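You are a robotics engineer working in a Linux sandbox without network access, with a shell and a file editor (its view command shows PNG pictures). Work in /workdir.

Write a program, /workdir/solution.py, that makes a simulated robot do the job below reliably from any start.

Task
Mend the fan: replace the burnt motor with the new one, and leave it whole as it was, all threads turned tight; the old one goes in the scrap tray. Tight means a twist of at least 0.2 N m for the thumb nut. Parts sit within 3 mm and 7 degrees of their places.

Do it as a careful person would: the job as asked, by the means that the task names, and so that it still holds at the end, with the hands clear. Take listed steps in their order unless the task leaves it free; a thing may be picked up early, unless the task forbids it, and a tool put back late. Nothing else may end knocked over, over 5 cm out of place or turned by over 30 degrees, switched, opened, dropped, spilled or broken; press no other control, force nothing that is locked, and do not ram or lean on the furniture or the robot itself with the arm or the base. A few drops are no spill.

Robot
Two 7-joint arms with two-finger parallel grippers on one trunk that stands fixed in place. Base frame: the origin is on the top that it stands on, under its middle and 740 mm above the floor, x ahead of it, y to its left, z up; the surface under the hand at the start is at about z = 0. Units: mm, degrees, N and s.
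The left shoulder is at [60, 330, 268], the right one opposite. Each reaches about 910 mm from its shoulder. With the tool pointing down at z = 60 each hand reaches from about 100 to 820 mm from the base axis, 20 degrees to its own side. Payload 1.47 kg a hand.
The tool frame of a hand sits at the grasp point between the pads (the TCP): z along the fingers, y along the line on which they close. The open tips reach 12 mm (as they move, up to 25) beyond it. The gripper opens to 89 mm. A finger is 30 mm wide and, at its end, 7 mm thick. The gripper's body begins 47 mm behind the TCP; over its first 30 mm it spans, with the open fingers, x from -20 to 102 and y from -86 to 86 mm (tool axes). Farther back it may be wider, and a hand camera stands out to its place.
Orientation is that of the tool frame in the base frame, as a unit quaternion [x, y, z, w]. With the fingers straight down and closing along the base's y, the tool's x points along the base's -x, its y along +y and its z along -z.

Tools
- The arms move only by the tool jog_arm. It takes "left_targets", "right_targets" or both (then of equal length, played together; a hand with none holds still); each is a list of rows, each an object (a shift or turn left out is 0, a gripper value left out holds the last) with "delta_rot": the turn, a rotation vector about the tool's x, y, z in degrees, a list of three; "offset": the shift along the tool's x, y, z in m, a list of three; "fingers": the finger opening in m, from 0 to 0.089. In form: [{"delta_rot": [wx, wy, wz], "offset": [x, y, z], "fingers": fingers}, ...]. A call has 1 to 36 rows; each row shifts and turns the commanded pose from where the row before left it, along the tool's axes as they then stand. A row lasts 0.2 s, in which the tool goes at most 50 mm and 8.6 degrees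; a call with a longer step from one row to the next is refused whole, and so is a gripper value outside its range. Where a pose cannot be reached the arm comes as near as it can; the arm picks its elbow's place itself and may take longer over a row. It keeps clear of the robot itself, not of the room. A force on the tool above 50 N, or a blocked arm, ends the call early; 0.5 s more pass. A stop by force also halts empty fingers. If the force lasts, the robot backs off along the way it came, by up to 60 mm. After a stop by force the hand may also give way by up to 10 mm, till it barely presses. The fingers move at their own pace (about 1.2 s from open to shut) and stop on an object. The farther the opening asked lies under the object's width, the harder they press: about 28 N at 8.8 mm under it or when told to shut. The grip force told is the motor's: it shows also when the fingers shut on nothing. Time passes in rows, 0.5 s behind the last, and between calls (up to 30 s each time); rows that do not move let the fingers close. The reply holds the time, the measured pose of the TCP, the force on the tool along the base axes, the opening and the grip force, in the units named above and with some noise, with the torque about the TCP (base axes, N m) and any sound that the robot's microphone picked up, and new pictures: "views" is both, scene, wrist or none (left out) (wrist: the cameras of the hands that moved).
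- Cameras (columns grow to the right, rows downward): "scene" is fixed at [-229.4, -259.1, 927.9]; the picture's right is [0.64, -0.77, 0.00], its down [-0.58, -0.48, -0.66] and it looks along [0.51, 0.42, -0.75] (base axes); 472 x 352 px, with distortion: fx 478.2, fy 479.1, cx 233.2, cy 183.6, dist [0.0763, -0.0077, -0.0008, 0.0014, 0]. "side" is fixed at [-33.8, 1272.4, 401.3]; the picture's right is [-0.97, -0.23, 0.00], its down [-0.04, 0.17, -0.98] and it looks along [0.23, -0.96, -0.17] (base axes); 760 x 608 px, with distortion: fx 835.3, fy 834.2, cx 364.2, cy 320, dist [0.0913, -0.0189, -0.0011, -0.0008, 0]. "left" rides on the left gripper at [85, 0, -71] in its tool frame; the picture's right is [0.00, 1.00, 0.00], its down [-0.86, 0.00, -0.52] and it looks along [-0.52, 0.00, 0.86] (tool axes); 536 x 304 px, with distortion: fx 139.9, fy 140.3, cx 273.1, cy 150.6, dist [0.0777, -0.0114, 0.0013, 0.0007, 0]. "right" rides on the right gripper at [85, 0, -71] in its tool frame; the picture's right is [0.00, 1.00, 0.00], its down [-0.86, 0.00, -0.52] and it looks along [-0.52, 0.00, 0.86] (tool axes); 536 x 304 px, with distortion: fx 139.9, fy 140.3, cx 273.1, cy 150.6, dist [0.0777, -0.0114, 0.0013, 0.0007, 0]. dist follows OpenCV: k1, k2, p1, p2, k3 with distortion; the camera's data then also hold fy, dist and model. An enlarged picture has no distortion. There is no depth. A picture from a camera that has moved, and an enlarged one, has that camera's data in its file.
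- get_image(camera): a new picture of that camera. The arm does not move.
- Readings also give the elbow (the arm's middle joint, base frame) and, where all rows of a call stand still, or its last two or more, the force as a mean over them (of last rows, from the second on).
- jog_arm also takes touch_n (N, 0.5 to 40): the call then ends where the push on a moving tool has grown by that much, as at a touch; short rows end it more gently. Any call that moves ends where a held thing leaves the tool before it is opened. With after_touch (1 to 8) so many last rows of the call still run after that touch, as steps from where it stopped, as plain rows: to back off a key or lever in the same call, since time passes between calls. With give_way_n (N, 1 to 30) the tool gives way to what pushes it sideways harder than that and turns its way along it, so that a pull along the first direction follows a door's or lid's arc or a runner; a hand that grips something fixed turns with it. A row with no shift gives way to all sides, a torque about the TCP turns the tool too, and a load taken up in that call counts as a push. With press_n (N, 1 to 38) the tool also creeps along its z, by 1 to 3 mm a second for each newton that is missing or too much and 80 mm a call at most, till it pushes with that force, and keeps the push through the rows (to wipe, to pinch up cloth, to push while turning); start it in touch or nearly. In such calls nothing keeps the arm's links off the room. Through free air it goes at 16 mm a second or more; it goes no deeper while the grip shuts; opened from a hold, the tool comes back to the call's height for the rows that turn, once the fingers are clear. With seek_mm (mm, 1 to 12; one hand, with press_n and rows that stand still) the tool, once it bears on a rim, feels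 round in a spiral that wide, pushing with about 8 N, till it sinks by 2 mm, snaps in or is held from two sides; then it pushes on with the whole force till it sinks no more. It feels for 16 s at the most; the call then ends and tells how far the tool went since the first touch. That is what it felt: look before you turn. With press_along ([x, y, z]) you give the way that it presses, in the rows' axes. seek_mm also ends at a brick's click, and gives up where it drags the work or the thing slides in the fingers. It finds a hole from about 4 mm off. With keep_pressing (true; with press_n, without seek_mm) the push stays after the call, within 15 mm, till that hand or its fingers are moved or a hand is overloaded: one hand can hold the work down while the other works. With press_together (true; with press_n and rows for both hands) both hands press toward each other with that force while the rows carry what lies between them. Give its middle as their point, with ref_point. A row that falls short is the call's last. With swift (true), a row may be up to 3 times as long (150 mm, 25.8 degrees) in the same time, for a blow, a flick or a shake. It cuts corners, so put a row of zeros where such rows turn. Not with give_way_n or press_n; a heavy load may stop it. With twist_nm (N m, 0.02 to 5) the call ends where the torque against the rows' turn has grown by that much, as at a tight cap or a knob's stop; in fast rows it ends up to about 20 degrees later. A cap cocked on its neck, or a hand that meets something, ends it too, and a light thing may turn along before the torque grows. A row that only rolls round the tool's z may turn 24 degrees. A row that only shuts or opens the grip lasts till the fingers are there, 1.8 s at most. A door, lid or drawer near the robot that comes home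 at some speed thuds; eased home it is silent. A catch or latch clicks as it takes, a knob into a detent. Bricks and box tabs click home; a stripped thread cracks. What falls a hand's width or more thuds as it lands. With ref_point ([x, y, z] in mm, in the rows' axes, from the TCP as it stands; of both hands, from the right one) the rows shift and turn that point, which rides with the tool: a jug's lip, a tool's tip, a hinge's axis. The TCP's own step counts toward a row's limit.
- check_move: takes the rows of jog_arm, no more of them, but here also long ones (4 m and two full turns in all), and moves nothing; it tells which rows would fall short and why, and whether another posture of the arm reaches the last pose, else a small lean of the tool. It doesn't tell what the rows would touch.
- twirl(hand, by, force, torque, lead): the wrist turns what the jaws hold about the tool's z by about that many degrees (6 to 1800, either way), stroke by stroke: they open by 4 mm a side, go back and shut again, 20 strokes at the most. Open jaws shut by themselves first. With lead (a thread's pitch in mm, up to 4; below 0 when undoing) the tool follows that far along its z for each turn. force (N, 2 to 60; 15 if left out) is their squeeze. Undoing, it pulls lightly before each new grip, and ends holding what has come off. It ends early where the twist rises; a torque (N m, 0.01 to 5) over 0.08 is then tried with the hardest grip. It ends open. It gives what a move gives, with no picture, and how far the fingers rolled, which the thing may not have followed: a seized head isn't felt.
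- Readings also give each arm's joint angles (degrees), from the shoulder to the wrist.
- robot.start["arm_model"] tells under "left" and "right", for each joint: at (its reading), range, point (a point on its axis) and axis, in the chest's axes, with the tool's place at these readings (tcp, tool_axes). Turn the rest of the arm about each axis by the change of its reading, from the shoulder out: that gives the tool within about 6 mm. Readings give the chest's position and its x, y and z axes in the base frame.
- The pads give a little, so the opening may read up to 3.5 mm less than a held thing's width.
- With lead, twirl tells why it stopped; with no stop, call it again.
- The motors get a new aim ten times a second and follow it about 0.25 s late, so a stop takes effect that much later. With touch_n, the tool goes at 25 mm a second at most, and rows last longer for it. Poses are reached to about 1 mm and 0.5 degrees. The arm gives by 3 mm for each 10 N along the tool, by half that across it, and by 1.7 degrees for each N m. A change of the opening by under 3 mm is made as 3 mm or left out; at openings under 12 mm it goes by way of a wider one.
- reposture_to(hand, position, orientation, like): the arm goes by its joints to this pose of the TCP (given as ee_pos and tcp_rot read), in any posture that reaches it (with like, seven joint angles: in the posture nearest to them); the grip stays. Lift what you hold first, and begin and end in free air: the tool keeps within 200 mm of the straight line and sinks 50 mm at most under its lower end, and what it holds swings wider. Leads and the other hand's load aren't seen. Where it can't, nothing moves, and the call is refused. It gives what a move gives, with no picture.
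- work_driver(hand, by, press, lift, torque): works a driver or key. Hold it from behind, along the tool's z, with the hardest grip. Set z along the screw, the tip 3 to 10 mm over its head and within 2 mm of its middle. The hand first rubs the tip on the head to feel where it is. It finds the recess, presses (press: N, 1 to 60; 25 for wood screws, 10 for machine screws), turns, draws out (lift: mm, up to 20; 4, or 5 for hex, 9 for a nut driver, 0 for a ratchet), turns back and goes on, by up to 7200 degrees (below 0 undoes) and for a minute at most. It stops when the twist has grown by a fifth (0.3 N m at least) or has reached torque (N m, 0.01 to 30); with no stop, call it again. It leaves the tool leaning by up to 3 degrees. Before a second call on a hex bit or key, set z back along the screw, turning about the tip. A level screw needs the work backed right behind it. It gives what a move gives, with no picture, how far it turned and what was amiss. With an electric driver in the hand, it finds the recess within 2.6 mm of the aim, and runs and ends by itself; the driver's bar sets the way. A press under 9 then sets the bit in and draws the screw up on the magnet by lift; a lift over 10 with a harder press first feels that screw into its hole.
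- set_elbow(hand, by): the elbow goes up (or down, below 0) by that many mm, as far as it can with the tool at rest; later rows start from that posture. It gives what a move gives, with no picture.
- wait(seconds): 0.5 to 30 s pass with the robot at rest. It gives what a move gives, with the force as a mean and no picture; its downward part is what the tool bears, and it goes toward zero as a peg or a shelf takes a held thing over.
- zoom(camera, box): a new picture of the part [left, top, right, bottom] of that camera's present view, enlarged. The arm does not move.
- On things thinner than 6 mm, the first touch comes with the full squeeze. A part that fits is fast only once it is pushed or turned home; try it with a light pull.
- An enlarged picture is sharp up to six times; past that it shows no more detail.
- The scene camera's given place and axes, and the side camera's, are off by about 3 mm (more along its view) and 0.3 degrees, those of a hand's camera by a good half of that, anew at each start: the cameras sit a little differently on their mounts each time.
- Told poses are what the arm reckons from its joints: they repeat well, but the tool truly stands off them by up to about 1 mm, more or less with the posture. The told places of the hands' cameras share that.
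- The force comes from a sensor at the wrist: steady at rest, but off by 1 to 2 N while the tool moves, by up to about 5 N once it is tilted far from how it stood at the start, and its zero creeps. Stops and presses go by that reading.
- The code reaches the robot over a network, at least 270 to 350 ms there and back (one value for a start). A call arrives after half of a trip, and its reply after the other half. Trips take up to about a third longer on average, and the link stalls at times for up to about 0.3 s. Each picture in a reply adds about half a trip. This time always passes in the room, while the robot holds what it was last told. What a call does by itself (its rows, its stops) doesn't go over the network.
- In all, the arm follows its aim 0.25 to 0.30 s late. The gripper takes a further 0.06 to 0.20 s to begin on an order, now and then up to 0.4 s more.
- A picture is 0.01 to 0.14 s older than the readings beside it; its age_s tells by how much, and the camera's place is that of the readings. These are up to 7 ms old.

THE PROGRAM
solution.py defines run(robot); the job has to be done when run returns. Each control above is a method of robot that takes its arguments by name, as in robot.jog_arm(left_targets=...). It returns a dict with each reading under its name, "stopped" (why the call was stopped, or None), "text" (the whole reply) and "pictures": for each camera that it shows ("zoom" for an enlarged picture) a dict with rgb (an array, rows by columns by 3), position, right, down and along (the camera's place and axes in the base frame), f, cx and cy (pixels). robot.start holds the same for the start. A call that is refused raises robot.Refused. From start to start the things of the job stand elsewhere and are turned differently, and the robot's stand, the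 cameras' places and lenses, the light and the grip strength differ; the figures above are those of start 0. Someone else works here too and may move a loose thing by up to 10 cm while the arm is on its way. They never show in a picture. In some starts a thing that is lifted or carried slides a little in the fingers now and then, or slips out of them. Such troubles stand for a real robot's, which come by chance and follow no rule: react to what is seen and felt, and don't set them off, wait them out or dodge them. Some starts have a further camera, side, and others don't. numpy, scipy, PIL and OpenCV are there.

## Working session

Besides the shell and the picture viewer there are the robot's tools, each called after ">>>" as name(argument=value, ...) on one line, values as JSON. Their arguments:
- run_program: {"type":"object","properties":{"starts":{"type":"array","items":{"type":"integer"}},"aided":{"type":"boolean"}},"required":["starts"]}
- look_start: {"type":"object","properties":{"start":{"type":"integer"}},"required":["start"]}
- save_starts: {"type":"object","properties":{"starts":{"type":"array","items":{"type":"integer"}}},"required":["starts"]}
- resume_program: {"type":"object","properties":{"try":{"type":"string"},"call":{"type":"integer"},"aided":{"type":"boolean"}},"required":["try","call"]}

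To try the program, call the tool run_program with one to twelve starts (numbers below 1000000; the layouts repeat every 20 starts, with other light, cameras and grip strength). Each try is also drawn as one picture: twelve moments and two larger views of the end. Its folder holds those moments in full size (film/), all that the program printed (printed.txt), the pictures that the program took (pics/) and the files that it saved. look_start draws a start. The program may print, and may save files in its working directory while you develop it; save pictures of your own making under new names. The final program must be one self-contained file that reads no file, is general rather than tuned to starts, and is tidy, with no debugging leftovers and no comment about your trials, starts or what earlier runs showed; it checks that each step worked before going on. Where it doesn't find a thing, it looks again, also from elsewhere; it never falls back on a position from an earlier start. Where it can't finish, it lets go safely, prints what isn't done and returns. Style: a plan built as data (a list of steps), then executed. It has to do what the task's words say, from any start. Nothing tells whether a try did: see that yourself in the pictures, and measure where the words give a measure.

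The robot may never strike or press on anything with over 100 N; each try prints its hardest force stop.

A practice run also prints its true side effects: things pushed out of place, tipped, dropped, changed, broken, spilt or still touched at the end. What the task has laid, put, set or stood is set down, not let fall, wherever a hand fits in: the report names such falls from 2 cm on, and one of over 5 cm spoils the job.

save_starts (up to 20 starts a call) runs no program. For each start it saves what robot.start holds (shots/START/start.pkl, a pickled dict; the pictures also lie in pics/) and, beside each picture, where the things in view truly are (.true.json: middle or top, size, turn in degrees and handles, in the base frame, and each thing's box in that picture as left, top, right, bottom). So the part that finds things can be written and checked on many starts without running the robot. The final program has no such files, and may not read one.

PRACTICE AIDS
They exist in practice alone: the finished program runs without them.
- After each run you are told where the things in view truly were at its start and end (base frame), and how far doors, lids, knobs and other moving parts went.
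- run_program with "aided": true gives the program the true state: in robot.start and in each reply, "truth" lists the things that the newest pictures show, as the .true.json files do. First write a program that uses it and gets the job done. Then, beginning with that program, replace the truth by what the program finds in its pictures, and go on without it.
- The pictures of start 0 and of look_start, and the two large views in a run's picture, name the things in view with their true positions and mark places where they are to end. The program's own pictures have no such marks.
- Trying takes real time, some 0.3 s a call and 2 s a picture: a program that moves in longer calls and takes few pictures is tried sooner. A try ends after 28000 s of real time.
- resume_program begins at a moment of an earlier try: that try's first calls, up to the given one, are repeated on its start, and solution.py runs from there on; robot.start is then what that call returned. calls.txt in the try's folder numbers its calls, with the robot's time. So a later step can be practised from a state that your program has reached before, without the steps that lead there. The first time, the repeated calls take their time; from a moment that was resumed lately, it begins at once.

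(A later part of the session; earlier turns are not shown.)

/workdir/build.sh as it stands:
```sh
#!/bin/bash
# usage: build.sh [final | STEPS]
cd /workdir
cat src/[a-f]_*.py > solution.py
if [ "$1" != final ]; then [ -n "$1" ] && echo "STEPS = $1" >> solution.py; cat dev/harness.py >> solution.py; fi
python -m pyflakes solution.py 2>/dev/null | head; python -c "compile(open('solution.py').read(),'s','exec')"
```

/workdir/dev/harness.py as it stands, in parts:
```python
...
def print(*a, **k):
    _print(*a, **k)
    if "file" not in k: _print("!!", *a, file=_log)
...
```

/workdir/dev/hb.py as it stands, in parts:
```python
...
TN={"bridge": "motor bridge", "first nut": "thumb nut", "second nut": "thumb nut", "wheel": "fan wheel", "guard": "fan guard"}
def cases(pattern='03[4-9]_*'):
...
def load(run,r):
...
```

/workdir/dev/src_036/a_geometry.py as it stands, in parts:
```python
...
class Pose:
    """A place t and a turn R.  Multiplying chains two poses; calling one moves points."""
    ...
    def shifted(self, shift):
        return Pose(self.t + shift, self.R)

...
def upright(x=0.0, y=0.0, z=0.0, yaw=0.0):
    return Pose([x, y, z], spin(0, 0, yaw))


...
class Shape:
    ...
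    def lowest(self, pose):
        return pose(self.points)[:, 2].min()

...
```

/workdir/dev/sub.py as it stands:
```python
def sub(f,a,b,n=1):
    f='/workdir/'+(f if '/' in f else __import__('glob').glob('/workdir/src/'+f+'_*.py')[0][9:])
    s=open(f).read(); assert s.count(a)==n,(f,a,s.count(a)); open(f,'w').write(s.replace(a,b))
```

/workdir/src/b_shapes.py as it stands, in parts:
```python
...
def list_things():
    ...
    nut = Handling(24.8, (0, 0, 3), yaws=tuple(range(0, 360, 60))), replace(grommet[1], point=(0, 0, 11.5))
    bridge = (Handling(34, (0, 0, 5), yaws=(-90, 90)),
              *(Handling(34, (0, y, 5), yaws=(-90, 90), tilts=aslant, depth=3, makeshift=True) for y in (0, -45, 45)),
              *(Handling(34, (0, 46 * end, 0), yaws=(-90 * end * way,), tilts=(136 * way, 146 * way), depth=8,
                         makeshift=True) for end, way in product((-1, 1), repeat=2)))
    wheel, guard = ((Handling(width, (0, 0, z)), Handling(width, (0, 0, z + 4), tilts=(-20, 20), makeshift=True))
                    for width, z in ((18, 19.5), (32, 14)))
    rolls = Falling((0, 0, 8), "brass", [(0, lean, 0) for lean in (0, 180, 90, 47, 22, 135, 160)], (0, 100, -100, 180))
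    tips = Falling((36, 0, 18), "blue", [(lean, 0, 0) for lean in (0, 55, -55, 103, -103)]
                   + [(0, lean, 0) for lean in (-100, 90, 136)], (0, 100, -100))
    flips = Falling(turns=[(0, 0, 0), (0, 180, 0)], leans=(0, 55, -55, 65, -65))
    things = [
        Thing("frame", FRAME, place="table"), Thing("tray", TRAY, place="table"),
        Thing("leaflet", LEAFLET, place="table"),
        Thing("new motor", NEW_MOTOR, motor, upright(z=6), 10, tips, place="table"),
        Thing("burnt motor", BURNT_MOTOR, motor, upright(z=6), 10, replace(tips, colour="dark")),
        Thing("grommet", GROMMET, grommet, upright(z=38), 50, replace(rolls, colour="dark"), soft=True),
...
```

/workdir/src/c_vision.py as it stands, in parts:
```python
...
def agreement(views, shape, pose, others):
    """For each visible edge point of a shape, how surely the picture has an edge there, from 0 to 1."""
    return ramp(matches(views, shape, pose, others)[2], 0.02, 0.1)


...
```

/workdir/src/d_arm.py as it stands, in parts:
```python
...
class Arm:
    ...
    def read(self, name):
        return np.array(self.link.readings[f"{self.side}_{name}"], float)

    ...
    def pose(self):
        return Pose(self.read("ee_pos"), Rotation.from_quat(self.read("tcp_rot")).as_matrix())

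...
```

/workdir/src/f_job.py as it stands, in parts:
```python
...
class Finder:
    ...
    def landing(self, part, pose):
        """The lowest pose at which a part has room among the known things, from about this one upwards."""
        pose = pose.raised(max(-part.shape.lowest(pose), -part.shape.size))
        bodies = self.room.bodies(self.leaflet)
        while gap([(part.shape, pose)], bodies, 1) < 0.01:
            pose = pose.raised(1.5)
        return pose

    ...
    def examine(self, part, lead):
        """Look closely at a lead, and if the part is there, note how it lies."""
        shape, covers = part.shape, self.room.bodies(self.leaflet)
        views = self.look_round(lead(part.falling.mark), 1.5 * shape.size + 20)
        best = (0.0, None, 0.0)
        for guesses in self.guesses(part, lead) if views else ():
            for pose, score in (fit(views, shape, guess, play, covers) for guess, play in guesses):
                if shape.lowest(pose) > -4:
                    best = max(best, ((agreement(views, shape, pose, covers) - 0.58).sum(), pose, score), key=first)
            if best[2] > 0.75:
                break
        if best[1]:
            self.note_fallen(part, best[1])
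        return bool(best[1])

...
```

```bash
cd /workdir && tail -c +28800 src/f_job.py; cat dev/harness.py; cat dev/base.py; cat dev/drops2.txt; cat dev/exp.sh
```

```text
ds round, and lift it off its stud."""
        if nut.turns < 1:       # one that has only just met its thread jams, unless it is first turned on a little
            nut.turns, strokes = max(nut.turns, 0), Strokes(arm, nut, 1)
            strokes.turn(180, 8, twist=0.1)
            strokes.open_at(0)
        Strokes(arm, nut, -1).undo()
        arm.move(arm.aim.raised(THREAD))
        nut.pose = nut.pose.raised(THREAD)
        self.grasp(arm, nut)
        if arm.move(arm.aim.raised(nut.lead), step=1, touch=4):
            self.release(arm, "fan")
            nut.turns = 0.5
            raise Trouble(f"the {nut.name} is still on its thread")
        self.rise(arm)

    def unscrew(self, nut):
        if nut.place == "fan":
            self.lift_off(self.reach(nut), nut)
        self.take_off(nut)

    def scrap(self, motor):
        tray = self.things["tray"]
        spots = sorted(product((-22, 0, 22), repeat=2), key=np.linalg.norm)
        places = [upright(x, y, 4, yaw) for x, y in spots for yaw in range(0, 360, 45)]
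        places = [tray.pose * place for place in places if gap([(motor.shape, place.raised(10))], [(TRAY, Pose())]) > 8]
        if motor.place == "fan":
            self.pull(motor, places)
        if motor.place != "tray":
            self.fetch(motor, places)
            arm, place = self.carry(places)
            inside = tray.pose.inverse * place
            self.finder.check(arm, tray)
            self.lower(arm, tray.pose * inside, "tray")
        if motor.place != "tray":
            raise Moved(f"the {motor.name} may not lie in the tray")

    # Building it up again

    def ease_in(self, arm, tool, rest_at):
        """Lower the load till it bears, at most rest_at mm above its seat.  Where it is held up sooner, it is
        first pressed a little and left to slide in, and then moved round.  Tells whether it has got there."""
        idle, heights = arm.force, [np.inf]
        for _ in range(8):
            if not arm.move(arm.aim.at_height(tool.t[2] - 5), step=2, touch=4):
                break
            arm.push(idle + [0, 0, 8], rounds=3)
            heights.append(arm.pose.t[2])
            if heights[-1] < tool.t[2] + rest_at + 2:
                arm.push(idle, rounds=2)
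                return True
            if heights[-1] > heights[-2] - 0.5:
                arm.seek()
                if arm.pose.t[2] > heights[-1] - 1:
                    break
            arm.push(idle, rounds=1)
        return False

    def offer(self, part, rest_at=0.0):
        """Bring a part down into the fan till it rests there, rest_at mm above its seat."""
        yaws = part.handlings[0].yaws if part.sweep else [0]
        seats = [self.room.seat(part) * upright(yaw=yaw) for yaw in yaws]
        self.fetch(part, seats)
        arm, seat = self.carry(seats)
        seat = self.frame.pose.inverse * seat
        for _ in range(2):
            self.finder.check(arm, self.frame)
            self.finder.check_grip(arm)
            tool = arm.grip.tool(self.frame.pose * seat)
            if arm.grip.makeshift:
                raise Slipped(f"the {part.name} lies askew in the fingers")
            if not arm.can_move(tool):
                raise Trouble(f"the {arm.side} hand cannot go down into the fan")
            arm.settle(tool.raised(part.lead + 12))
            if self.ease_in(arm, tool, rest_at):
                return arm, tool
            self.rise(arm)
        raise Trouble(f"the {part.name} does not go into its place")

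    def leave(self, arm, part):
        """Draw the open hand back from a part in the fan, and see that it sits there."""
        self.rise(arm)
        if not self.finder.sits(arm, part):
            part.place = "lost"
            raise Trouble(f"the {part.name} is not seen in its place")

    def put_in(self, part):
        if part.place != "fan":
            arm, _ = self.offer(part)
            self.release(arm, "fan")
            self.leave(arm, part)

    def snap_on(self, part):
        if part.place == "fan":
            arm = self.reach(part)
            self.grasp(arm, part)
        else:
            arm, _ = self.offer(part, rest_at=5.5)
        for force in (12, 24, 34, 42):
            if arm.push(np.array([0, 0, force]), rounds=2, until="heard"):
                break
        arm.push(np.zeros(3))
        if not arm.move(arm.aim.raised(6), step=0.5, touch=3):
            raise Trouble(f"the {part.name} has not caught")
        arm.push(np.zeros(3))
        self.release(arm, "fan")
        self.leave(arm, part)

    def screw_on(self, nut):
        if nut.place == "fan":
            arm = self.reach(nut)
        else:
            nut.turns = 0
            arm, tool = self.offer(nut, rest_at=THREAD)
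            self.release(arm, "fan")
            arm.move(arm.aim.at_height(tool.t[2]), step=2)
        strokes = Strokes(arm, nut, 1)
        if not strokes.run_down():
            strokes.open_at(0)
            self.lift_off(arm, nut)
            raise Trouble(f"the {nut.name} has not taken its thread")
        strokes.tighten()
        self.leave(arm, nut)

    def clear_hands(self):
        for arm in self.arms:
            self.room.rest(arm)

    # Going through the plan

    def back_off(self):
        """Get both hands up into free air."""
        for arm in sorted(self.arms, key=lambda arm: bool(arm.way_back)):
            if arm.way_back:
                self.end_hold(arm)
            elif arm.pose.t[2] < HOVER - 3:
                if not arm.load and arm.read("gripper_force") > 3:
                    arm.set_fingers(min(89, arm.opening + 14))
                self.rise(arm)

    def carry_out(self, step, names):
        """Do one step, beginning it again where it goes wrong."""
        self.room.failures, patience = [], 9
        while True:
            try:
                self.working = None
                self.back_off()
                for thing in sorted(self.things.values(), key=lambda thing: thing.place != "hand"):
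                    self.recover(thing)
                return step(self, *(self.things[name] for name in names))
            except Trouble as trouble:
                patience -= 3 if isinstance(trouble, Missing) else 1
                if patience <= 0:
                    raise
                print(f"Beginning a step again: {trouble}")
                if self.working and not isinstance(trouble, (Moved, Slipped)):
                    self.room.failures.append(self.working)
                    if self.carrier:
                        self.carrier.grip.makeshift = True

    def give_up(self):
        """Put down what is held and draw back, as far as that can be done."""
        for action in (self.back_off, lambda: self.carrier and self.park(self.carrier.load), self.clear_hands):
            try:
                action()
            except Trouble as trouble:
                print(f"While drawing back: {trouble}")


PLAN = [
    (Job.survey, "leaflet", "tray", "frame", "new motor"),
    (Job.calibrate, "frame"),
    (Job.take_off, "guard"),
    (Job.note_yaw, "wheel"),
    (Job.take_off, "wheel"),
    (Job.note_layout, "burnt motor", "bridge", "first nut", "second nut"),
    (Job.unscrew, "first nut"),
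    (Job.unscrew, "second nut"),
    (Job.take_off, "bridge"),
    (Job.take_off, "grommet"),
    (Job.scrap, "burnt motor"),
    (Job.put_in, "new motor"),
    (Job.put_in, "grommet"),
    (Job.put_in, "bridge"),
    (Job.screw_on, "first nut"),
    (Job.screw_on, "second nut"),
    (Job.put_in, "wheel"),
    (Job.snap_on, "guard"),
    (Job.clear_hands,),
]


def run(robot):
    job = Job(robot)
    for done, (step, *names) in enumerate(PLAN):
        try:
            job.carry_out(step, names)
        except Trouble as trouble:
            print(f"Giving up: {trouble}")
            job.give_up()
            print("Not done:", "; ".join(f"{step.__name__} {', '.join(names)}".replace("_", " ").strip()
                                         for step, *names in PLAN[done:]))
            return
    print("The fan is mended.")


# ===== development harness (not part of the final program) =====
import pickle as _pk, time as _tm, sys as _sys, os as _os
np.set_printoptions(precision=1, suppress=True, linewidth=220)
cv2.setNumThreads(1)
_log = open("log.txt", "w", buffering=1); _S = dict(n=0, truth={}, job=None, t0=_tm.time(), fits=[], pic=0)
def _say(*a): print(*a, file=_log)
def _p(p): return f"{p.t} y{p.yaw:.1f}" + (f" l{p.lean:.1f}" if p.lean > .3 else "")
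_TN = {"frame": "fan frame", "tray": "scrap tray", "bridge": "motor bridge", "first nut": "thumb nut", "second nut": "thumb nut", "wheel": "fan wheel", "guard": "fan guard"}
def _vs(thing, pose):
    ts = _S["truth"].get(_TN.get(thing.name, thing.name))
    if not ts: return ""
    out = []
    for t in ts:
        off = {"new motor": (-14, 0, 0), "burnt motor": (-14, 0, 0), "fan wheel": (-0.6, 1.2, 0)}.get(t["name"], (0, 0, 0))
        tp = upright(*t["centre"][:2], t["foot_top_z"][0], t["yaw"] + 90) * Pose(off)
        out.append((np.linalg.norm(pose.t - tp.t), f" ERR {pose.t - tp.t} {wrap(pose.yaw - tp.yaw, max(thing.shape.period, 1)):.1f} tilt {t['tilt']}"))
    return min(out)[1]
_call = Link.call
def _logged(self, control, **kw):
    try: r = _call(self, control, **kw)
    except Trouble as e:
        _say(f"  [{_S['n']}] REFUSED {control} {e} {[(k, np.round(v, 2).tolist()) for k, v in kw.items() if k in ('position', 'orientation', 'like')]} {kw.get('hand')} at {[self.readings[s + '_joint angles'] for s in ('left', 'right')]}"); raise
    _S["n"] += 1
    if r.get("pictures") and r.get("truth") is not None:
        _S["truth"] = {}
        for t in r["truth"]: _S["truth"].setdefault(t["name"], []).append(t)
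    if control in ("zoom", "get_image"):
        _S["pic"] = _S["n"]; return r
    if control == "check_move":
        if "every row" not in r["text"]: _say(f"  [{_S['n']}] check_move {r['text']}")
        return r
    side = kw.get("hand") or ("left" if "left_targets" in kw else "right")
    g = lambda k: np.array(self.readings[f"{side}_{k}"], float)
    R = Rotation.from_quat(g("tcp_rot")).as_matrix()
    rows = kw.get(side + "_targets", [])
    opts = {k: v for k, v in kw.items() if k not in (side + "_targets", "hand", "position", "orientation", "like")}
    if "like" in kw and np.abs(np.array(kw["like"]) - g("joint angles")).max() > 3: opts["LIKE"] = np.array(kw["like"]).round().astype(int).tolist()
    fing = [row["fingers"] for row in rows if "fingers" in row]
    extra = [l for l in r["text"].split("\n") if not l.startswith(("left_", "right_", "chest", "time_s", "head pan", "stopped in row", "stops so far")) and "joints allow" not in l]
    _say(f"  [{_S['n']}] t={self.readings['time_s']:.0f} {side[0]} {control[:4]}{len(rows) or ''} {opts or ''}{fing or ''} p={g('ee_pos')} y{np.degrees(np.arctan2(R[1,0],R[0,0])):.0f} l{180-Pose(R=R).lean:.1f} F={g('contact_force')} T={g('ft_torque')[2]:.2f} w={g('grip_width')} g={g('gripper_force')} j={g('joint angles').round().astype(int)} {(r['stopped'] or '').replace('the force on the tool changed by as much as was asked', 'TOUCH').split('; the commanded')[0][:140]} {' | '.join(extra)[:160]}")
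    return r
Link.call = _logged
_look = Arm.look
def _looked(self, *a, **k):
    v = _look(self, *a, **k); v.n = _S["n"]; v.opening = round(self.opening); v.truth = _S["truth"]; return v
Arm.look = _looked
_names = {id(v): k for k, v in globals().items() if isinstance(v, Shape)}
def _vw(v): return dict(n=v.n, camera=(v.camera.t, v.camera.R), opening=v.opening, tool=(v.fingers[0][1].t, v.fingers[0][1].R))
_fit = fit
def fit(views, shape, guess, play, others=(), axes=np.eye(3)):
    pose, score = _fit(views, shape, guess, play, others, axes)
    who = _sys._getframe(1).f_code.co_name
    if who == "examine": return pose, score
    job = _S["job"]; cands = [t for t in job.things.values() if t.shape is shape]
    thing = min(cands, key=lambda t: np.linalg.norm(t.pose.t - guess.t) if t.pose and t.place != "hand" else 0 if t.place == "hand" and guess.t[2] > 100 else 999)
    _say(f"    fit {who} #{views[0].n} {thing.name} s={score:.2f} like={likeness(views[0], shape, pose):.2f} {_p(pose)} d={(pose.t - guess.t) @ axes} {guess.turn_to(pose)}{_vs(thing, pose)}")
    _S["fits"].append(dict(views=[_vw(v) for v in views], who=who, shape=_names[id(shape)], guess=(guess.t, guess.R), pose=(pose.t, pose.R), play=list(play), axes=axes, score=score,
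        others=[(_names.get(id(s)), p.t, p.R) for s, p in others], truth=views[0].truth))
    return pose, score
def _state(job):
    return dict(things={k: (t.pose and (t.pose.t, t.pose.R), t.seat and (t.seat.t, t.seat.R), t.place, t.tight) for k, t in job.things.items()},
                mounts=[a.mount for a in job.arms], low=job.room.low, high=job.room.high)
_look_round = Finder.look_round
def _looked_round(self, point, margin):
    views = _look_round(self, point, margin); _say(f"    look_round {point} {margin:.0f} {[v.n for v in views]}")
    _S.setdefault("rounds", []).append(dict(views=[_vw(v) for v in views], point=point, margin=margin, state=_state(_S["job"]), truth=[v.truth for v in views], part=_S.get("hunted")))
    _pk.dump(_S["rounds"], open("rounds.pkl", "wb")); return views
Finder.look_round = _looked_round
_hunt = Finder.hunt
def _hunted(self, part):
    _S["hunted"] = part.name; _say(f"    hunt {part.name} last {_p(part.pose)}"); t0 = _tm.process_time()
    _hunt(self, part); _say(f"    found {part.name} {part.place} {_p(part.pose)} mid {part.pose(part.shape.middle)} cpu {_tm.process_time() - t0:.0f} TRUE {[(t['centre'], t['tilt']) for t in _S['truth'].get(_TN.get(part.name, part.name), [])]}")
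Finder.hunt = _hunted
_best_grip = Room.best_grip
def _gripped(self, part, *a, **k):
    r = _best_grip(self, part, *a, **k)
    if _sys._getframe(1).f_code.co_name == "reach": _say(f"    grip {part.name} cost {r[0]:.1f}", r[1] and f"{r[1].side} makeshift {r[2].makeshift} short {r[2].short:.1f} tool {_p(r[2].tool(part.pose))}")
    return r
Room.best_grip = _gripped
_rise = Job.rise
def _risen(self, arm):
    part = arm.load; key = part and (part.name, _S["step"])
    if part and key in _S.get("drops", {}) and arm.pose.t[2] < 150:
        h, dx, dy = _S["drops"].pop(key); _say(f"    TEST DROP {key} {h} {dx} {dy}")
        arm.move(arm.aim.raised(h), step=4); arm.move(arm.aim.shifted([dx, dy, 0]), step=4)
        arm.jog([{"fingers": (arm.grip.width + 8) / 1000}, {}, {}, {"fingers": 0}, {}])
    _rise(self, arm)
Job.rise = _risen
_calibrate = calibrate
def calibrate(*a):
    m, p = _calibrate(*a); _say("    mount", m.round(2).tolist(), _p(p), _vs(_S["job"].frame, p)); return m, p
_search = Chart.search
def _searched(self, shape, *a, **k):
    r = _search(self, shape, *a, **k); _say("    search", [k for k, v in globals().items() if v is shape], [(round(s, 2), p.t[:2].round().tolist(), round(p.yaw)) for s, p in r]); return r
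Chart.search = _searched
_carry_out = Job.carry_out
def _carried(self, step, names):
    if _S["job"] is None and globals().get("DROPS"): _S["drops"] = DROPS(self)
    _S["job"] = self; _S["step"] = step.__name__
    _say(f"== {step.__name__} {names} call {_S['n']} real {_tm.time() - _S['t0']:.0f} cpu {_tm.process_time():.0f}")
    try: return _carry_out(self, step, names)
    finally:
        _pk.dump(_S["fits"], open("fits.pkl", "wb"))
        _pk.dump(_state(self), open(f"state_{_S['n']:04d}.pkl", "wb"))
Job.carry_out = _carried
_print = print
def print(*a, **k):
    _print(*a, **k)
    if "file" not in k: _print("!!", *a, file=_log)
if globals().get("STEPS"): PLAN = PLAN[:STEPS]
import pickle, sys, glob, time, json, os
for f in sorted(glob.glob('/workdir/src/[a-f]_*.py')): exec(compile(open(f).read(), f, 'exec'))
np.set_printoptions(precision=2, suppress=True, linewidth=200)
_src=open('/workdir/dev/dims.py').read()
exec(_src[_src.index('def L(n)'):])
def start_of(s): return pickle.load(open(f'/workdir/shots/{s}/start.pkl','rb'))
def truth_of(s):
    out={}
    for f in glob.glob(f'/workdir/shots/{s}/pics/*.true.json'):
        d=json.load(open(f))
        for t in (d if isinstance(d,list) else d['things']): out.setdefault(t['name'],t)
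    return out
def pics_of(run):
    """call number -> picture dict"""
    run='/workdir/runs/'+run
    calls=[int(l.split()[0]) for l in open(run+'/calls.txt') if l.split()[-1] in('zoom','get_image')]
    files=sorted((f for f in glob.glob(run+'/pics/*.png') if not os.path.basename(f).startswith('000')),key=lambda f:int(os.path.basename(f).split('_')[0]))
    if int(os.path.basename(run)[:3])<=24:
        for k in [int(l.split(']')[0][3:]) for l in open(run+'/log.txt') if 'REFUSED' in l]: calls=[c+(c>=k) for c in calls]
    if len(calls)!=len(files): print('pictures',len(calls),len(files))
    return dict(zip(calls,files))
def pic(f):
    d=json.load(open(f[:-4]+'.json')); d['rgb']=cv2.imread(f)[:,:,::-1]; return d
def view_of(P,r):
    v=View(pic(P[r['n']]),fingers=[(gripper(r['opening']),Pose(*r['tool']))]); v.camera=Pose(*r['camera']); v.eye=v.camera.t; v.file=P[r['n']]; return v
def fits_of(run):
    P=pics_of(run); out=[]
    for r in pickle.load(open(f'/workdir/runs/{run}/fits.pkl','rb')):
        if r['who']=='calibrate': continue
        r['P']=P; r['run']=run; r['n']=r['views'][0]['n']; out.append(r)
    return out
def load_fit(r):
    return [view_of(r['P'],v) for v in r['views']],globals()[r['shape']],Pose(*r['guess']),Pose(*r['pose']),[(globals()[s],Pose(t,R)) for s,t,R in r['others'] if s]
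def restore(job,st):
    for k,(p,seat,place,tight) in st['things'].items():
        t=job.things[k]; t.pose=p and Pose(*p); t.seat=seat and Pose(*seat); t.place=place
    job.room.low,job.room.high=st['low'],st['high']
    for a,m in zip(job.arms,st['mounts']): a.mount=m
def bare_job(n=0):
    class R:
        class Refused(Exception): pass
        start=start_of(n%20)
    return Job(R())
{1:[('new motor',1,150),(N2,1,60)],
2:[(N1,0,90),('grommet',1,150),('guard',1,120)],
9:[(N2,0,40),('bridge',1,160),('wheel',1,160)],
10:[('burnt motor',0,140),(N1,1,170)],
11:[(N1,0,15),(N2,0,100),('bridge',0,120)],
18:[('guard',0,60),('wheel',0,90)]}
#!/bin/bash
# usage: exp.sh FILE  -> solution.py = sources + arm model + FILE
cd /workdir
cat src/[a-f]_*.py > solution.py
python - >> solution.py <<'PY'
import pickle
s=pickle.load(open('/workdir/shots/0/start.pkl','rb'))
import json,numpy as np
print("false = False; _MODEL =", json.dumps(s['arm_model'],default=lambda a:np.asarray(a).tolist()))
print("_LENS =", json.dumps({k:{n:np.asarray(v).tolist() for n,v in s['pictures'][k].items() if n!='rgb'} for k in ('left','right')}))
print("_TOOLS =", json.dumps({k:[np.asarray(s[k+'_ee_pos']).tolist(),np.asarray(s[k+'_tcp_rot']).tolist()] for k in ('left','right')}))
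print('''
def resumed_job(robot):
    r = robot.wait(seconds=0.5)
    robot.start.update({k: v for k, v in r.items() if k != "pictures"}); robot.start["arm_model"] = _MODEL
    robot.start["pictures"] = {k: robot.get_image(camera=k)["pictures"][k] for k in ("left", "right")}
    return Job(robot)
''')
PY
cat dev/harness.py $1 >> solution.py
python -c "compile(open('solution.py').read(),'s','exec')"
```

```bash
cd /workdir && ./build.sh final && python dev/lint.py solution.py; ./build.sh; timeout 120 python dev/hb.py
```

```text
unused local points in around
unused local spacing in __init__
unused local y0 in __init__
unused local y1 in __init__
unused local points in layer
unused local colour in layer
unused local name in patches
unused local points in patches
unused local t in skeleton
unused local R in skeleton
unused local upper in skeleton
unused local but in bodies
unused local hand in cost
unused local arms in best_grip
unused local side in best_hold
unused local out in best_hold
unused local ends in is_clear
unused local chart in survey
unused local covers in viewpoints
unused local near in viewpoints
unused local eye in viewpoints
unused local link in __init__
unused local views in note_yaw
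unused local covers in note_yaw
unused local views in note_layout
unused globals {'run'}
unused methods []
long lines []
034_start0 1 new motor [323.57 282.36  41.1 ] ([320.0, 281.0, 41.0], 0) 4
034_start0 3 grommet [ 363.74 -178.77    6.  ] ([366.0, -184.0, 7.0], 0) 6
034_start0 5 bridge [365.87 -32.8    6.25] ([365.0, -33.0, 6.0], 0) 1
034_start10 1 wheel [221.51  21.17  14.7 ] ([181.0, 61.0, 86.0], 0) 57
034_start10 3 first nut [ 301.22 -103.55    6.  ] ([299.0, -104.0, 9.0], 0) 2
034_start11 1 first nut [179.5  129.55  48.  ] ([180.0, 114.0, 60.0], 0) 16
034_start11 2 first nut [179.5   93.55  78.  ] ([180.0, 114.0, 60.0], 0) 20
034_start11 3 first nut [182.  10.  72.] ([180.0, 6.0, 66.0], 0) 4
034_start11 5 second nut [168.63 111.8   72.  ] ([171.0, 112.0, 66.0], 0) 2
034_start17 1 grommet [ 220.16 -192.48   90.  ] ([180.0, 8.0, 45.0], 0) 204
034_start17 2 grommet [176.16  -6.48  42.  ] ([180.0, 8.0, 45.0], 0) 15
034_start17 4 burnt motor [124.82 160.81  41.1 ] ([123.0, 168.0, 43.0], 10) 7
034_start17 6 burnt motor [ 97.12 166.97  41.1 ] ([92.0, 173.0, 43.0], 8) 8
034_start17 8 grommet [176.06   7.57  18.  ] ([110.0, 141.0, 7.0], 0) 149
034_start17 11 grommet [111.19 123.54  42.  ] ([110.0, 141.0, 7.0], 0) 18
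034_start17 12 grommet [ 497. -230.   36.] ([110.0, 141.0, 7.0], 0) 536
034_start17 13 grommet [ 494. -248.   72.] ([110.0, 141.0, 7.0], 0) 547
034_start17 14 grommet [557. 661.  12.] ([110.0, 141.0, 7.0], 0) 686
034_start17 15 grommet [ 494. -344.   18.] ([110.0, 141.0, 7.0], 0) 619
034_start17 18 grommet [131. 661.  18.] ([110.0, 141.0, 7.0], 0) 520
034_start17 19 grommet [338. 661.  18.] ([110.0, 141.0, 7.0], 0) 568
034_start17 32 grommet [117.19 163.54  60.  ] ([110.0, 141.0, 7.0], 0) 24
034_start17 35 grommet [ 417.47 -132.89   90.  ] ([110.0, 141.0, 7.0], 0) 412
034_start17 36 grommet [ 319.47 -332.89   66.  ] ([110.0, 141.0, 7.0], 0) 518
034_start17 38 grommet [ 494. -245.   78.] ([110.0, 141.0, 7.0], 0) 544
034_start17 52 grommet [575. 661.   6.] ([110.0, 141.0, 7.0], 0) 698
034_start19 1 wheel [221.12  -5.43  14.7 ] ([181.0, -43.0, 86.0], 0) 55
034_start19 3 first nut [-19.58 -70.95   6.  ] ([-18.0, -74.0, 11.0], 49) 3
034_start19 5 first nut [-15.55 -73.5   12.  ] ([-18.0, -74.0, 11.0], 49) 2
034_start2 1 first nut [201.87 -19.55  42.  ] ([180.0, -43.0, 66.0], 0) 32
034_start3 1 bridge [162.53  26.67   6.25] ([179.0, -39.0, 46.0], 0) 68
034_start3 2 bridge [178.53 -39.33  84.36] ([179.0, -39.0, 46.0], 0) 1
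034_start3 4 first nut [ 275.44 -183.2    12.  ] ([277.0, -182.0, 9.0], 0) 2
034_start3 6 wheel [ 173.64 -225.39   14.7 ] ([174.0, -227.0, 16.0], 0) 2
034_start5 1 second nut [ 446. -248.   12.] ([446.0, -248.0, 9.0], 0) 0
034_start5 3 grommet [212.71 -39.9   90.  ] ([181.0, 160.0, 45.0], 0) 202
034_start5 4 grommet [202.71 166.1   66.  ] ([181.0, 160.0, 45.0], 0) 23
034_start5 6 grommet [ 361.41 -168.97    6.  ] ([509.0, -249.0, 7.0], 0) 168
034_start5 7 grommet [ 505.41 -172.97   90.  ] ([509.0, -249.0, 7.0], 0) 76
034_start5 8 grommet [ 506. -146.   78.] ([509.0, -249.0, 7.0], 0) 103
034_start5 10 grommet [ 509. -248.    6.] ([509.0, -249.0, 7.0], 0) 1
034_start5 18 grommet [ 501.56 -179.     96.  ] ([509.0, -249.0, 7.0], 0) 70
034_start5 19 grommet [ 170. -251.    6.] ([509.0, -249.0, 7.0], 0) 339
034_start5 26 grommet [ 194. -260.   36.] ([509.0, -249.0, 7.0], 0) 315
034_start5 27 grommet [ 509. -242.   12.] ([509.0, -249.0, 7.0], 0) 7
034_start5 30 grommet [ 367.73 -207.15  108.  ] ([509.0, -249.0, 7.0], 0) 147
034_start5 37 grommet [ 491. -179.    6.] ([509.0, -249.0, 7.0], 0) 72
034_start5 42 grommet [ 509.72 -171.06   90.  ] ([509.0, -249.0, 7.0], 0) 78
034_start7 1 second nut [298.43 -46.23  12.  ] ([300.0, -43.0, 9.0], 0) 4
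034_start7 5 bridge [ 434.68 -382.4     6.25] ([433.0, -383.0, 6.0], 0) 2
034_start7 7 burnt motor [40.12 19.41 41.1 ] ([193.0, 62.0, 47.0], 0) 159
034_start7 8 burnt motor [193.39  61.91  46.2 ] ([193.0, 62.0, 47.0], 0) 0
034_start7 10 new motor [268.31 243.21  41.1 ] ([270.0, 242.0, 41.0], 0) 2
034_start7 12 grommet [179.81 194.36   6.  ] ([173.0, 192.0, 7.0], 0) 7
034_start7 14 first nut [312.6  114.07  12.  ] ([314.0, 113.0, 9.0], 0) 2
034_start7 16 wheel [ 193.92 -116.59   14.7 ] ([193.0, -120.0, 16.0], 0) 4
034_start9 1 second nut [322.52  -5.87  24.  ] ([320.0, -14.0, 9.0], 0) 9
034_start9 2 second nut [324.52  12.13  60.  ] ([320.0, -14.0, 9.0], 0) 27
034_start9 3 second nut [131.  85.  12.] ([180.0, 119.0, 66.0], 0) 60
034_start9 4 second nut [335.  19.  42.] ([320.0, -14.0, 9.0], 0) 36
034_start9 7 second nut [332. -26.  36.] ([320.0, -14.0, 9.0], 0) 17
034_start9 9 second nut [182. 127.  72.] ([180.0, 119.0, 66.0], 0) 8
036_start1 1 new motor [293.88 370.47  41.1 ] ([296.0, 353.0, 37.0], 55) 18
036_start1 2 new motor [192.8  308.38  40.21] ([296.0, 353.0, 37.0], 55) 112
036_start1 3 new motor [284.24 362.5   41.1 ] ([296.0, 353.0, 37.0], 55) 15
036_start1 6 new motor [-41.29 -86.79  41.1 ] ([296.0, 353.0, 37.0], 55) 554
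036_start1 25 new motor [291.32 373.59  41.1 ] ([296.0, 353.0, 37.0], 55) 21
036_start10 1 burnt motor [41.21 20.91 41.1 ] ([222.0, 66.0, 47.0], 0) 186
036_start10 2 burnt motor [193.85  60.8   46.13] ([222.0, 66.0, 47.0], 0) 29
036_start10 4 burnt motor [287.09 536.74  41.1 ] ([288.0, 535.0, 41.0], 0) 2
036_start10 6 first nut [320.1  -70.39  66.  ] ([300.0, -83.0, 9.0], 0) 24
036_start10 7 first nut [288.1  -62.39  66.  ] ([300.0, -83.0, 9.0], 0) 24
036_start10 8 first nut [320. -47.  42.] ([300.0, -83.0, 9.0], 0) 41
036_start10 9 first nut [ 317. -107.   48.] ([300.0, -83.0, 9.0], 0) 29
036_start10 10 first nut [311. -68.  24.] ([300.0, -83.0, 9.0], 0) 19
036_start10 14 first nut [308. -68.  18.] ([300.0, -83.0, 9.0], 0) 17
036_start10 17 first nut [ 308. -104.   36.] ([300.0, -83.0, 9.0], 0) 22
036_start10 25 first nut [ 299. -104.   36.] ([300.0, -83.0, 9.0], 0) 21
036_start10 35 first nut [308. -65.  24.] ([300.0, -83.0, 9.0], 0) 20
036_start10 133 first nut [288.1  -60.39  72.  ] ([300.0, -83.0, 9.0], 0) 26
036_start11 1 first nut [167.88  88.69  84.  ] ([180.0, 115.0, 60.0], 0) 29
036_start11 2 first nut [185.88 128.69  42.  ] ([180.0, 115.0, 60.0], 0) 15
036_start11 3 first nut [182.  10.  72.] ([180.0, 7.0, 66.0], 0) 4
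036_start11 5 second nut [177.57 117.18  72.  ] ([179.0, 115.0, 66.0], 0) 3
036_start11 7 bridge [189.93  -1.95   6.25] ([177.0, 62.0, 46.0], 0) 65
036_start11 8 bridge [175.93  62.05  84.36] ([177.0, 62.0, 46.0], 0) 1
036_start11 10 new motor [304.91  -9.85  41.1 ] ([308.0, -11.0, 41.0], 0) 3
036_start11 12 first nut [220.22 -15.3   18.  ] ([222.0, -15.0, 15.0], 0) 2
036_start11 14 first nut [301. -80.  18.] ([301.0, -80.0, 9.0], 0) 0
036_start13 1 new motor [252.37 324.9   41.1 ] ([279.0, 327.0, 16.0], 111) 27
036_start13 2 new motor [213.55 357.36  40.14] ([279.0, 327.0, 16.0], 111) 72
036_start13 6 new motor [254.24 320.5   41.1 ] ([279.0, 327.0, 16.0], 111) 26
036_start13 11 new motor [ -36.9  -247.03   41.1 ] ([279.0, 327.0, 16.0], 111) 655
036_start13 35 new motor [  -1.11 -341.39   41.1 ] ([279.0, 327.0, 16.0], 111) 725
036_start13 55 new motor [262.7  317.91  41.1 ] ([279.0, 327.0, 16.0], 111) 19
036_start13 71 new motor [  10.39 -331.77   41.1 ] ([279.0, 327.0, 16.0], 111) 711
036_start18 1 wheel [222.77 -32.92  14.7 ] ([180.0, 8.0, 86.0], 0) 59
036_start18 3 new motor [ 60.02 212.5   41.1 ] ([59.0, 213.0, 41.0], 0) 1
036_start2 1 first nut [185.01 -89.25  66.  ] ([208.0, -66.0, 15.0], 180) 33
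036_start2 2 first nut [205.01 -21.25  48.  ] ([208.0, -66.0, 15.0], 180) 45
036_start2 3 first nut [209. -65.  12.] ([208.0, -66.0, 15.0], 180) 1
036_start2 7 first nut [206.16 -67.97  12.  ] ([208.0, -66.0, 15.0], 180) 3
036_start2 11 first nut [ 310.96 -507.06   12.  ] ([313.0, -507.0, 12.0], 90) 2
036_start2 12 first nut [ 328.96 -507.06   66.  ] ([313.0, -507.0, 12.0], 90) 16
036_start2 14 first nut [152.  40.  24.] ([180.0, 65.0, 60.0], 0) 38
036_start2 15 first nut [ 311. -509.    6.] ([313.0, -507.0, 12.0], 90) 3
036_start2 16 first nut [ 308. -527.    6.] ([313.0, -507.0, 12.0], 90) 21
036_start2 24 first nut [155.  58.  30.] ([180.0, 65.0, 60.0], 0) 26
036_start2 35 first nut [ 317. -491.   24.] ([313.0, -507.0, 12.0], 90) 16
036_start2 39 first nut [167.  82.  48.] ([180.0, 65.0, 60.0], 0) 21
036_start26 1 bridge [ 309.16 -161.4     6.25] ([307.0, -161.0, 6.0], 0) 2
036_start35 1 second nut [196.83 206.39  18.  ] ([200.0, 208.0, 9.0], 0) 4
036_start35 3 second nut [322.  62.  18.] ([323.0, 64.0, 9.0], 0) 2
036_start9 1 second nut [225.95 211.    12.  ] ([225.0, 208.0, 12.0], 90) 3
036_start9 3 second nut [320. -77.  12.] ([319.0, -78.0, 9.0], 0) 1
036_start9 5 bridge [195.23 257.6    6.25] None 999
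036_start9 7 first nut [159.9   29.76  66.  ] ([156.0, 25.0, 66.0], 0) 6
036_start9 9 first nut [320.  28.  18.] ([320.0, 27.0, 9.0], 0) 1
036_start9 11 first nut [155.84  52.14  72.  ] ([149.0, 58.0, 66.0], 0) 9
036_start9 17 first nut [339.  26.  18.] ([340.0, 27.0, 9.0], 0) 1
036_start9 21 first nut [362.  28.  18.] ([362.0, 27.0, 9.0], 0) 1
```

```bash
cd /workdir && cat > dev/hb2.py <<'E'
import sys
__name__='x'
exec(open('/workdir/dev/hb.py').read())
half=int(sys.argv[1]); sel=sys.argv[2:] 
n=0
for run,k,r,t,d in cases():
    if sel and not any(s in f'{run}:{k}:' for s in sel): continue
    if k>20 and not sel: continue
    n+=1
    if half<2 and n%2!=half: continue
    job,part,vs=load(run,r)
    f=job.finder
    f.look_round=lambda p,m: vs
    if part.shape.period==1: lead=Pose(r['point']-np.array(part.falling.mark))
    else:
        p=part.pose
        lead=upright(0,0,0,p.yaw); lead=lead.shifted(r['point']-lead(part.shape.middle))
    t0=time.process_time()
    ok=f.examine(part,lead)
    mid=part.pose(part.shape.middle)
    print(run,k,r['part'],'d',round(d),'->',ok, *( (part.place,'err',(mid-t['centre']).round(0) if t else None,'lean',round(part.pose.lean),t and t['tilt'],'head',round(part.pose.heading)) if ok else ()),'cpu',round(time.process_time()-t0),flush=True)
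E
(timeout 550 python dev/hb2.py 0 > /tmp/h0.txt 2>&1 &  timeout 550 python dev/hb2.py 1 > /tmp/h1.txt 2>&1; wait); cat /tmp/h0.txt /tmp/h1.txt | sort -V
```

```text
034_start0 1 new motor d 4 -> True table err [ 1.  0. -0.] lean 0 0 head 0 cpu 50
034_start0 3 grommet d 6 -> True table err [1. 0. 0.] lean 0 0 head 0 cpu 20
034_start0 5 bridge d 1 -> True table err [1. 1. 0.] lean 0 0 head 0 cpu 8
034_start2 1 first nut d 32 -> True fan err [-0. -0. -6.] lean 0 0 head -162 cpu 19
034_start3 1 bridge d 68 -> False cpu 93
034_start3 2 bridge d 1 -> True fan err [-1. -0.  0.] lean 0 0 head -101 cpu 16
034_start3 4 first nut d 2 -> True table err [-2. -0. -1.] lean 0 0 head 0 cpu 16
034_start3 6 wheel d 2 -> True table err [-1.  3. -1.] lean 0 0 head 0 cpu 1
034_start5 1 second nut d 0 -> True table err [-0. -1. -1.] lean 0 0 head 0 cpu 17
034_start5 3 grommet d 202 -> False cpu 18
034_start5 4 grommet d 23 -> True fan err [-0. -0.  0.] lean 0 0 head 36 cpu 17
034_start5 6 grommet d 168 -> False cpu 17
034_start5 7 grommet d 76 -> False cpu 17
034_start5 8 grommet d 103 -> False cpu 17
034_start5 10 grommet d 1 -> True table err [ 1. -0.  0.] lean 0 0 head 0 cpu 17
034_start5 18 grommet d 70 -> False cpu 16
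034_start5 19 grommet d 339 -> False cpu 17
034_start7 1 second nut d 4 -> True table err [ 1.  0. -1.] lean 0 0 head 0 cpu 16
034_start7 7 burnt motor d 159 -> False cpu 124
034_start10 1 wheel d 57 -> True fan err [ 1.  2. -1.] lean 0 0 head 120 cpu 37
034_start10 3 first nut d 2 -> True table err [ 1. -1. -1.] lean 0 0 head 0 cpu 17
034_start11 1 first nut d 16 -> False cpu 19
034_start11 2 first nut d 20 -> False cpu 18
034_start11 3 first nut d 4 -> True fan err [-0.  0. -6.] lean 0 0 head -13 cpu 19
034_start11 5 second nut d 2 -> True fan err [-0. -0. -6.] lean 0 0 head -10 cpu 20
034_start17 1 grommet d 204 -> False cpu 19
034_start17 2 grommet d 15 -> True fan err [ 0. -0.  0.] lean 0 0 head 49 cpu 20
034_start17 4 burnt motor d 7 -> True astray err [-0. -0. -2.] lean 10 10 head 87 cpu 48
034_start17 6 burnt motor d 8 -> True table err [ 4. -4. -2.] lean 0 8 head 0 cpu 47
034_start17 8 grommet d 149 -> True astray err [  68. -132.   13.] lean 158 0 head -31 cpu 20
034_start17 11 grommet d 18 -> False cpu 18
034_start17 12 grommet d 536 -> False cpu 18
034_start17 13 grommet d 547 -> False cpu 18
034_start17 14 grommet d 686 -> False cpu 17
034_start17 15 grommet d 619 -> False cpu 18
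034_start17 18 grommet d 520 -> False cpu 18
034_start17 19 grommet d 568 -> False cpu 19
034_start19 1 wheel d 55 -> True fan err [ 1. -1. -1.] lean 0 0 head 166 cpu 82
034_start19 3 first nut d 3 -> True astray err [0. 1. 0.] lean 48 49 head 53 cpu 18
034_start19 5 first nut d 2 -> True astray err [0. 0. 0.] lean 48 49 head 54 cpu 17
```

```bash
cd /workdir; ps aux | grep hb2 | head; cat /tmp/h0.txt /tmp/h1.txt | sort -V | tail -5; uptime
```

```text
agent    12325  0.0  0.0   4320  2640 ?        S    19:46   0:00 grep hb2
034_start17 18 grommet d 520 -> False cpu 18
034_start17 19 grommet d 568 -> False cpu 19
034_start19 1 wheel d 55 -> True fan err [ 1. -1. -1.] lean 0 0 head 166 cpu 82
034_start19 3 first nut d 3 -> True astray err [0. 1. 0.] lean 48 49 head 53 cpu 18
034_start19 5 first nut d 2 -> True astray err [0. 0. 0.] lean 48 49 head 54 cpu 17
 19:46:30 up 20:51,  0 users,  load average: 0.26, 1.89, 1.64
```

```bash
cd /workdir && S="036_start1:1: 036_start1:3: 036_start1:2: 036_start13:1: 036_start13:6: 036_start13:2: 036_start2:3: 036_start2:11: 036_start2:15: 036_start9:1: 036_start9:5: 036_start9:7: 036_start9:11: 036_start11:12: 036_start10:4: 036_start26:1:"; (timeout 560 python dev/hb2.py 0 $S > /tmp/h0.txt 2>&1 &  timeout 560 python dev/hb2.py 1 $S > /tmp/h1.txt 2>&1; wait); cat /tmp/h0.txt /tmp/h1.txt | sort -V
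```

```text
036_start1 1 new motor d 18 -> False cpu 125
036_start1 2 new motor d 112 -> False cpu 119
036_start1 3 new motor d 15 -> False cpu 118
036_start2 3 first nut d 1 -> True astray err [-0. -1.  1.] lean 175 180 head -47 cpu 14
036_start2 11 first nut d 2 -> True astray err [-0.  1. -1.] lean 90 90 head -148 cpu 16
036_start2 15 first nut d 3 -> True astray err [-0.  1. -0.] lean 90 90 head -149 cpu 14
036_start9 1 second nut d 3 -> True astray err [ 1.  1. -0.] lean 90 90 head 35 cpu 13
036_start9 5 bridge d 999 -> True astray err None lean 178 None head 72 cpu 8
036_start9 7 first nut d 6 -> True astray err [ 1.  2. -1.] lean 2 0 head -72 cpu 15
036_start9 11 first nut d 9 -> True astray err [ 0.  1. -0.] lean 5 0 head -81 cpu 18
036_start10 4 burnt motor d 2 -> True table err [ 1.  0. -0.] lean 0 0 head 0 cpu 40
036_start11 12 first nut d 2 -> True astray err [-2.  1. -0.] lean 3 0 head -7 cpu 17
036_start13 1 new motor d 27 -> True astray err [ 2. -3.  1.] lean 110 111 head -25 cpu 43
036_start13 2 new motor d 72 -> False cpu 122
036_start13 6 new motor d 26 -> True astray err [-0. -1.  1.] lean 110 111 head -24 cpu 43
036_start26 1 bridge d 2 -> True table err [2. 1. 0.] lean 0 0 head 0 cpu 8
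```

```bash
cd /workdir && cat > dev/hb3.py <<'E'
import sys
__name__='x'
exec(open('/workdir/dev/hb.py').read())
run=sys.argv[1]; k0,k1=int(sys.argv[2]),int(sys.argv[3])
R=pickle.load(open(f'/workdir/runs/{run}/rounds.pkl','rb'))
job,part,wide=load(run,R[k0]); _,_,close=load(run,R[k1])
f=job.finder
f.look_round=lambda p,m: wide if m>=170 else close
f.overviews=lambda: iter(())
print([ (t['centre'],t['tilt'],t['yaw']) for t in R[k1]['truth'][0].get(TN.get(part.name,part.name),[])])
leads=list(f.leads(part))
for l in leads: print('lead',l(part.falling.mark),l.yaw)
t0=time.process_time()
res=[]
_fit=fit
def fit(*a,**k):
    p,s=_fit(*a,**k); res.append((round(s,2),round((agreement(a[0],a[1],p,a[4])-0.58).sum(),1),p(part.shape.middle).round(),round(p.lean),round(p.heading),round(a[1].lowest(p),1))); return p,s
ok=f.examine(part,leads[0]); print(ok,part.place,part.pose(part.shape.middle),part.pose.lean,part.pose.heading,time.process_time()-t0)
for r in sorted(res,key=lambda r:-r[1])[:8]: print(r)
E
(timeout 500 python dev/hb3.py 036_start1 0 1 > /tmp/h0.txt 2>&1 & timeout 500 python dev/hb3.py 036_start13 0 1 > /tmp/h1.txt 2>&1; wait); cat /tmp/h0.txt /tmp/h1.txt
```

```text
[([296.0, 353.0, 37.0], 55, 90.0)]
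lead [268.8  370.38  42.  ] 0.0
lead [282.8  358.38  30.  ] 0.0
lead [270.86 372.27  18.  ] -176.62819483531266
lead [194.95 330.71  17.92] 84.44415232339968
False lost [192.8  308.38 190.18] 0.17426490165890918 68.56361554827613 120.789297704
(np.float64(0.56), np.float64(-10.6), array([300., 350.,  47.]), 50, -87, np.float64(7.5))
(np.float64(0.53), np.float64(-29.8), array([292., 349.,  48.]), 50, -101, np.float64(6.6))
(np.float64(0.04), np.float64(-31.8), array([143., 359.,  50.]), 39, 156, np.float64(0.2))
(np.float64(0.06), np.float64(-59.8), array([148., 355.,  53.]), 46, -177, np.float64(2.7))
(np.float64(0.48), np.float64(-68.4), array([293., 388.,  47.]), 60, 97, np.float64(6.1))
(np.float64(0.46), np.float64(-69.8), array([284., 366.,  41.]), 23, -110, np.float64(-0.6))
(np.float64(0.45), np.float64(-74.8), array([278., 368.,  38.]), 29, -134, np.float64(-8.8))
(np.float64(0.42), np.float64(-83.8), array([306., 354.,  29.]), 139, -24, np.float64(6.2))
[([279.0, 327.0, 16.0], 111, -24.0)]
lead [263.55 307.36  12.  ] 0.0
lead [237.55 311.36  30.  ] 0.0
lead [243.74 304.12  18.  ] -112.56389670625256
lead [200.39 339.15  17.96] -125.85174304295495
True astray [281.11 324.32  17.13] 109.31481611712209 -25.522796150138088 120.599626528
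(np.float64(0.74), np.float64(101.7), array([281., 324.,  17.]), 109, -26, np.float64(0.1))
(np.float64(0.72), np.float64(86.5), array([282., 324.,  18.]), 109, -25, np.float64(-1.6))
(np.float64(0.54), np.float64(-22.5), array([246., 340.,  19.]), 92, 156, np.float64(-3.4))
(np.float64(0.53), np.float64(-28.6), array([248., 340.,  19.]), 94, 155, np.float64(-3.7))
(np.float64(0.53), np.float64(-32.5), array([239., 341.,  37.]), 60, 160, np.float64(1.3))
(np.float64(0.49), np.float64(-53.4), array([240., 330.,  35.]), 89, 157, np.float64(-3.4))
(np.float64(0.46), np.float64(-73.6), array([287., 325.,  37.]), 62, -26, np.float64(0.9))
(np.float64(0.45), np.float64(-78.1), array([285., 323.,  36.]), 56, -24, np.float64(-1.0))
```

```bash
cd /workdir && python - <<'E'
exec(open('/workdir/dev/sub.py').read())
sub('f','''        best = (0.0, None, 0.0)
        for guesses in self.guesses(part, lead) if views else ():
            for pose, score in (fit(views, shape, guess, play, covers) for guess, play in guesses):
                if shape.lowest(pose) > -4:
                    best = max(best, ((agreement(views, shape, pose, covers) - 0.58).sum(), pose, score), key=first)
            if best[2] > 0.75:
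                break
''','''
        def rated(guess, play):
            pose, score = fit(views, shape, guess, play, covers)
            merit = (agreement(views, shape, pose, covers) - 0.58).sum() if shape.lowest(pose) > -4 else -np.inf
            return merit, pose, score, play

        best = (0.0, None, 0.0)
        for guesses in self.guesses(part, lead) if views else ():
            found = sorted((rated(*guess) for guess in guesses), key=itemgetter(2))[-3:]
            found += [rated(self.landing(part, pose), play) for _, pose, _, play in found]
            best = max(best, *found, key=first)
            if best[2] > 0.7:
                break
''')
sub('b','for lean in (0, 55, -55, 103, -103)]','for lean in (0, 55, -55, 108, -108)]')
E
(timeout 500 python dev/hb3.py 036_start1 0 1 > /tmp/h0.txt 2>&1 & timeout 500 python dev/hb3.py 036_start13 0 1 > /tmp/h1.txt 2>&1; wait); cat /tmp/h0.txt /tmp/h1.txt
```

```text
[([296.0, 353.0, 37.0], 55, 90.0)]
lead [268.8  370.38  42.  ] 0.0
lead [282.8  358.38  30.  ] 0.0
lead [270.86 372.27  18.  ] -176.62819483531266
lead [194.95 330.71  17.92] 84.44415232339968
False lost [192.8  308.38 190.18] 0.17426490165890918 68.56361554827613 143.51984031700002
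(np.float64(0.56), np.float64(-10.6), array([300., 350.,  47.]), 50, -87, np.float64(7.5))
(np.float64(0.54), np.float64(-20.9), array([286., 384.,  24.]), 124, 97, np.float64(-1.7))
(np.float64(0.55), np.float64(-21.4), array([292., 350.,  47.]), 50, -97, np.float64(6.3))
(np.float64(0.53), np.float64(-29.8), array([292., 349.,  48.]), 50, -101, np.float64(6.6))
(np.float64(0.04), np.float64(-31.8), array([143., 359.,  50.]), 39, 156, np.float64(0.2))
(np.float64(0.53), np.float64(-32.1), array([300., 349.,  49.]), 49, -86, np.float64(8.6))
(np.float64(0.51), np.float64(-34.7), array([286., 384.,  27.]), 122, 95, np.float64(2.4))
(np.float64(0.5), np.float64(-45.3), array([283., 363.,  45.]), 28, -120, np.float64(0.4))
[([279.0, 327.0, 16.0], 111, -24.0)]
lead [263.55 307.36  12.  ] 0.0
lead [237.55 311.36  30.  ] 0.0
lead [243.74 304.12  18.  ] -112.56389670625256
lead [200.39 339.15  17.96] -125.85174304295495
True astray [280.79 324.62  16.22] 109.85613972728063 -25.34887317877279 46.237696516
(np.float64(0.79), np.float64(127.0), array([281., 325.,  16.]), 110, -25, np.float64(-0.5))
(np.float64(0.78), np.float64(124.3), array([281., 325.,  16.]), 110, -25, np.float64(-0.4))
(np.float64(0.78), np.float64(121.8), array([281., 325.,  16.]), 110, -25, np.float64(-0.3))
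(np.float64(0.77), np.float64(118.5), array([281., 324.,  16.]), 110, -25, np.float64(-0.3))
(np.float64(0.58), np.float64(2.1), array([244., 343.,  25.]), 83, 155, np.float64(-3.1))
(np.float64(0.56), np.float64(-13.6), array([248., 344.,  17.]), 93, 152, np.float64(-7.4))
(np.float64(0.53), np.float64(-32.5), array([239., 341.,  37.]), 60, 160, np.float64(1.3))
(np.float64(0.49), np.float64(-53.4), array([240., 330.,  35.]), 89, 157, np.float64(-3.4))
```

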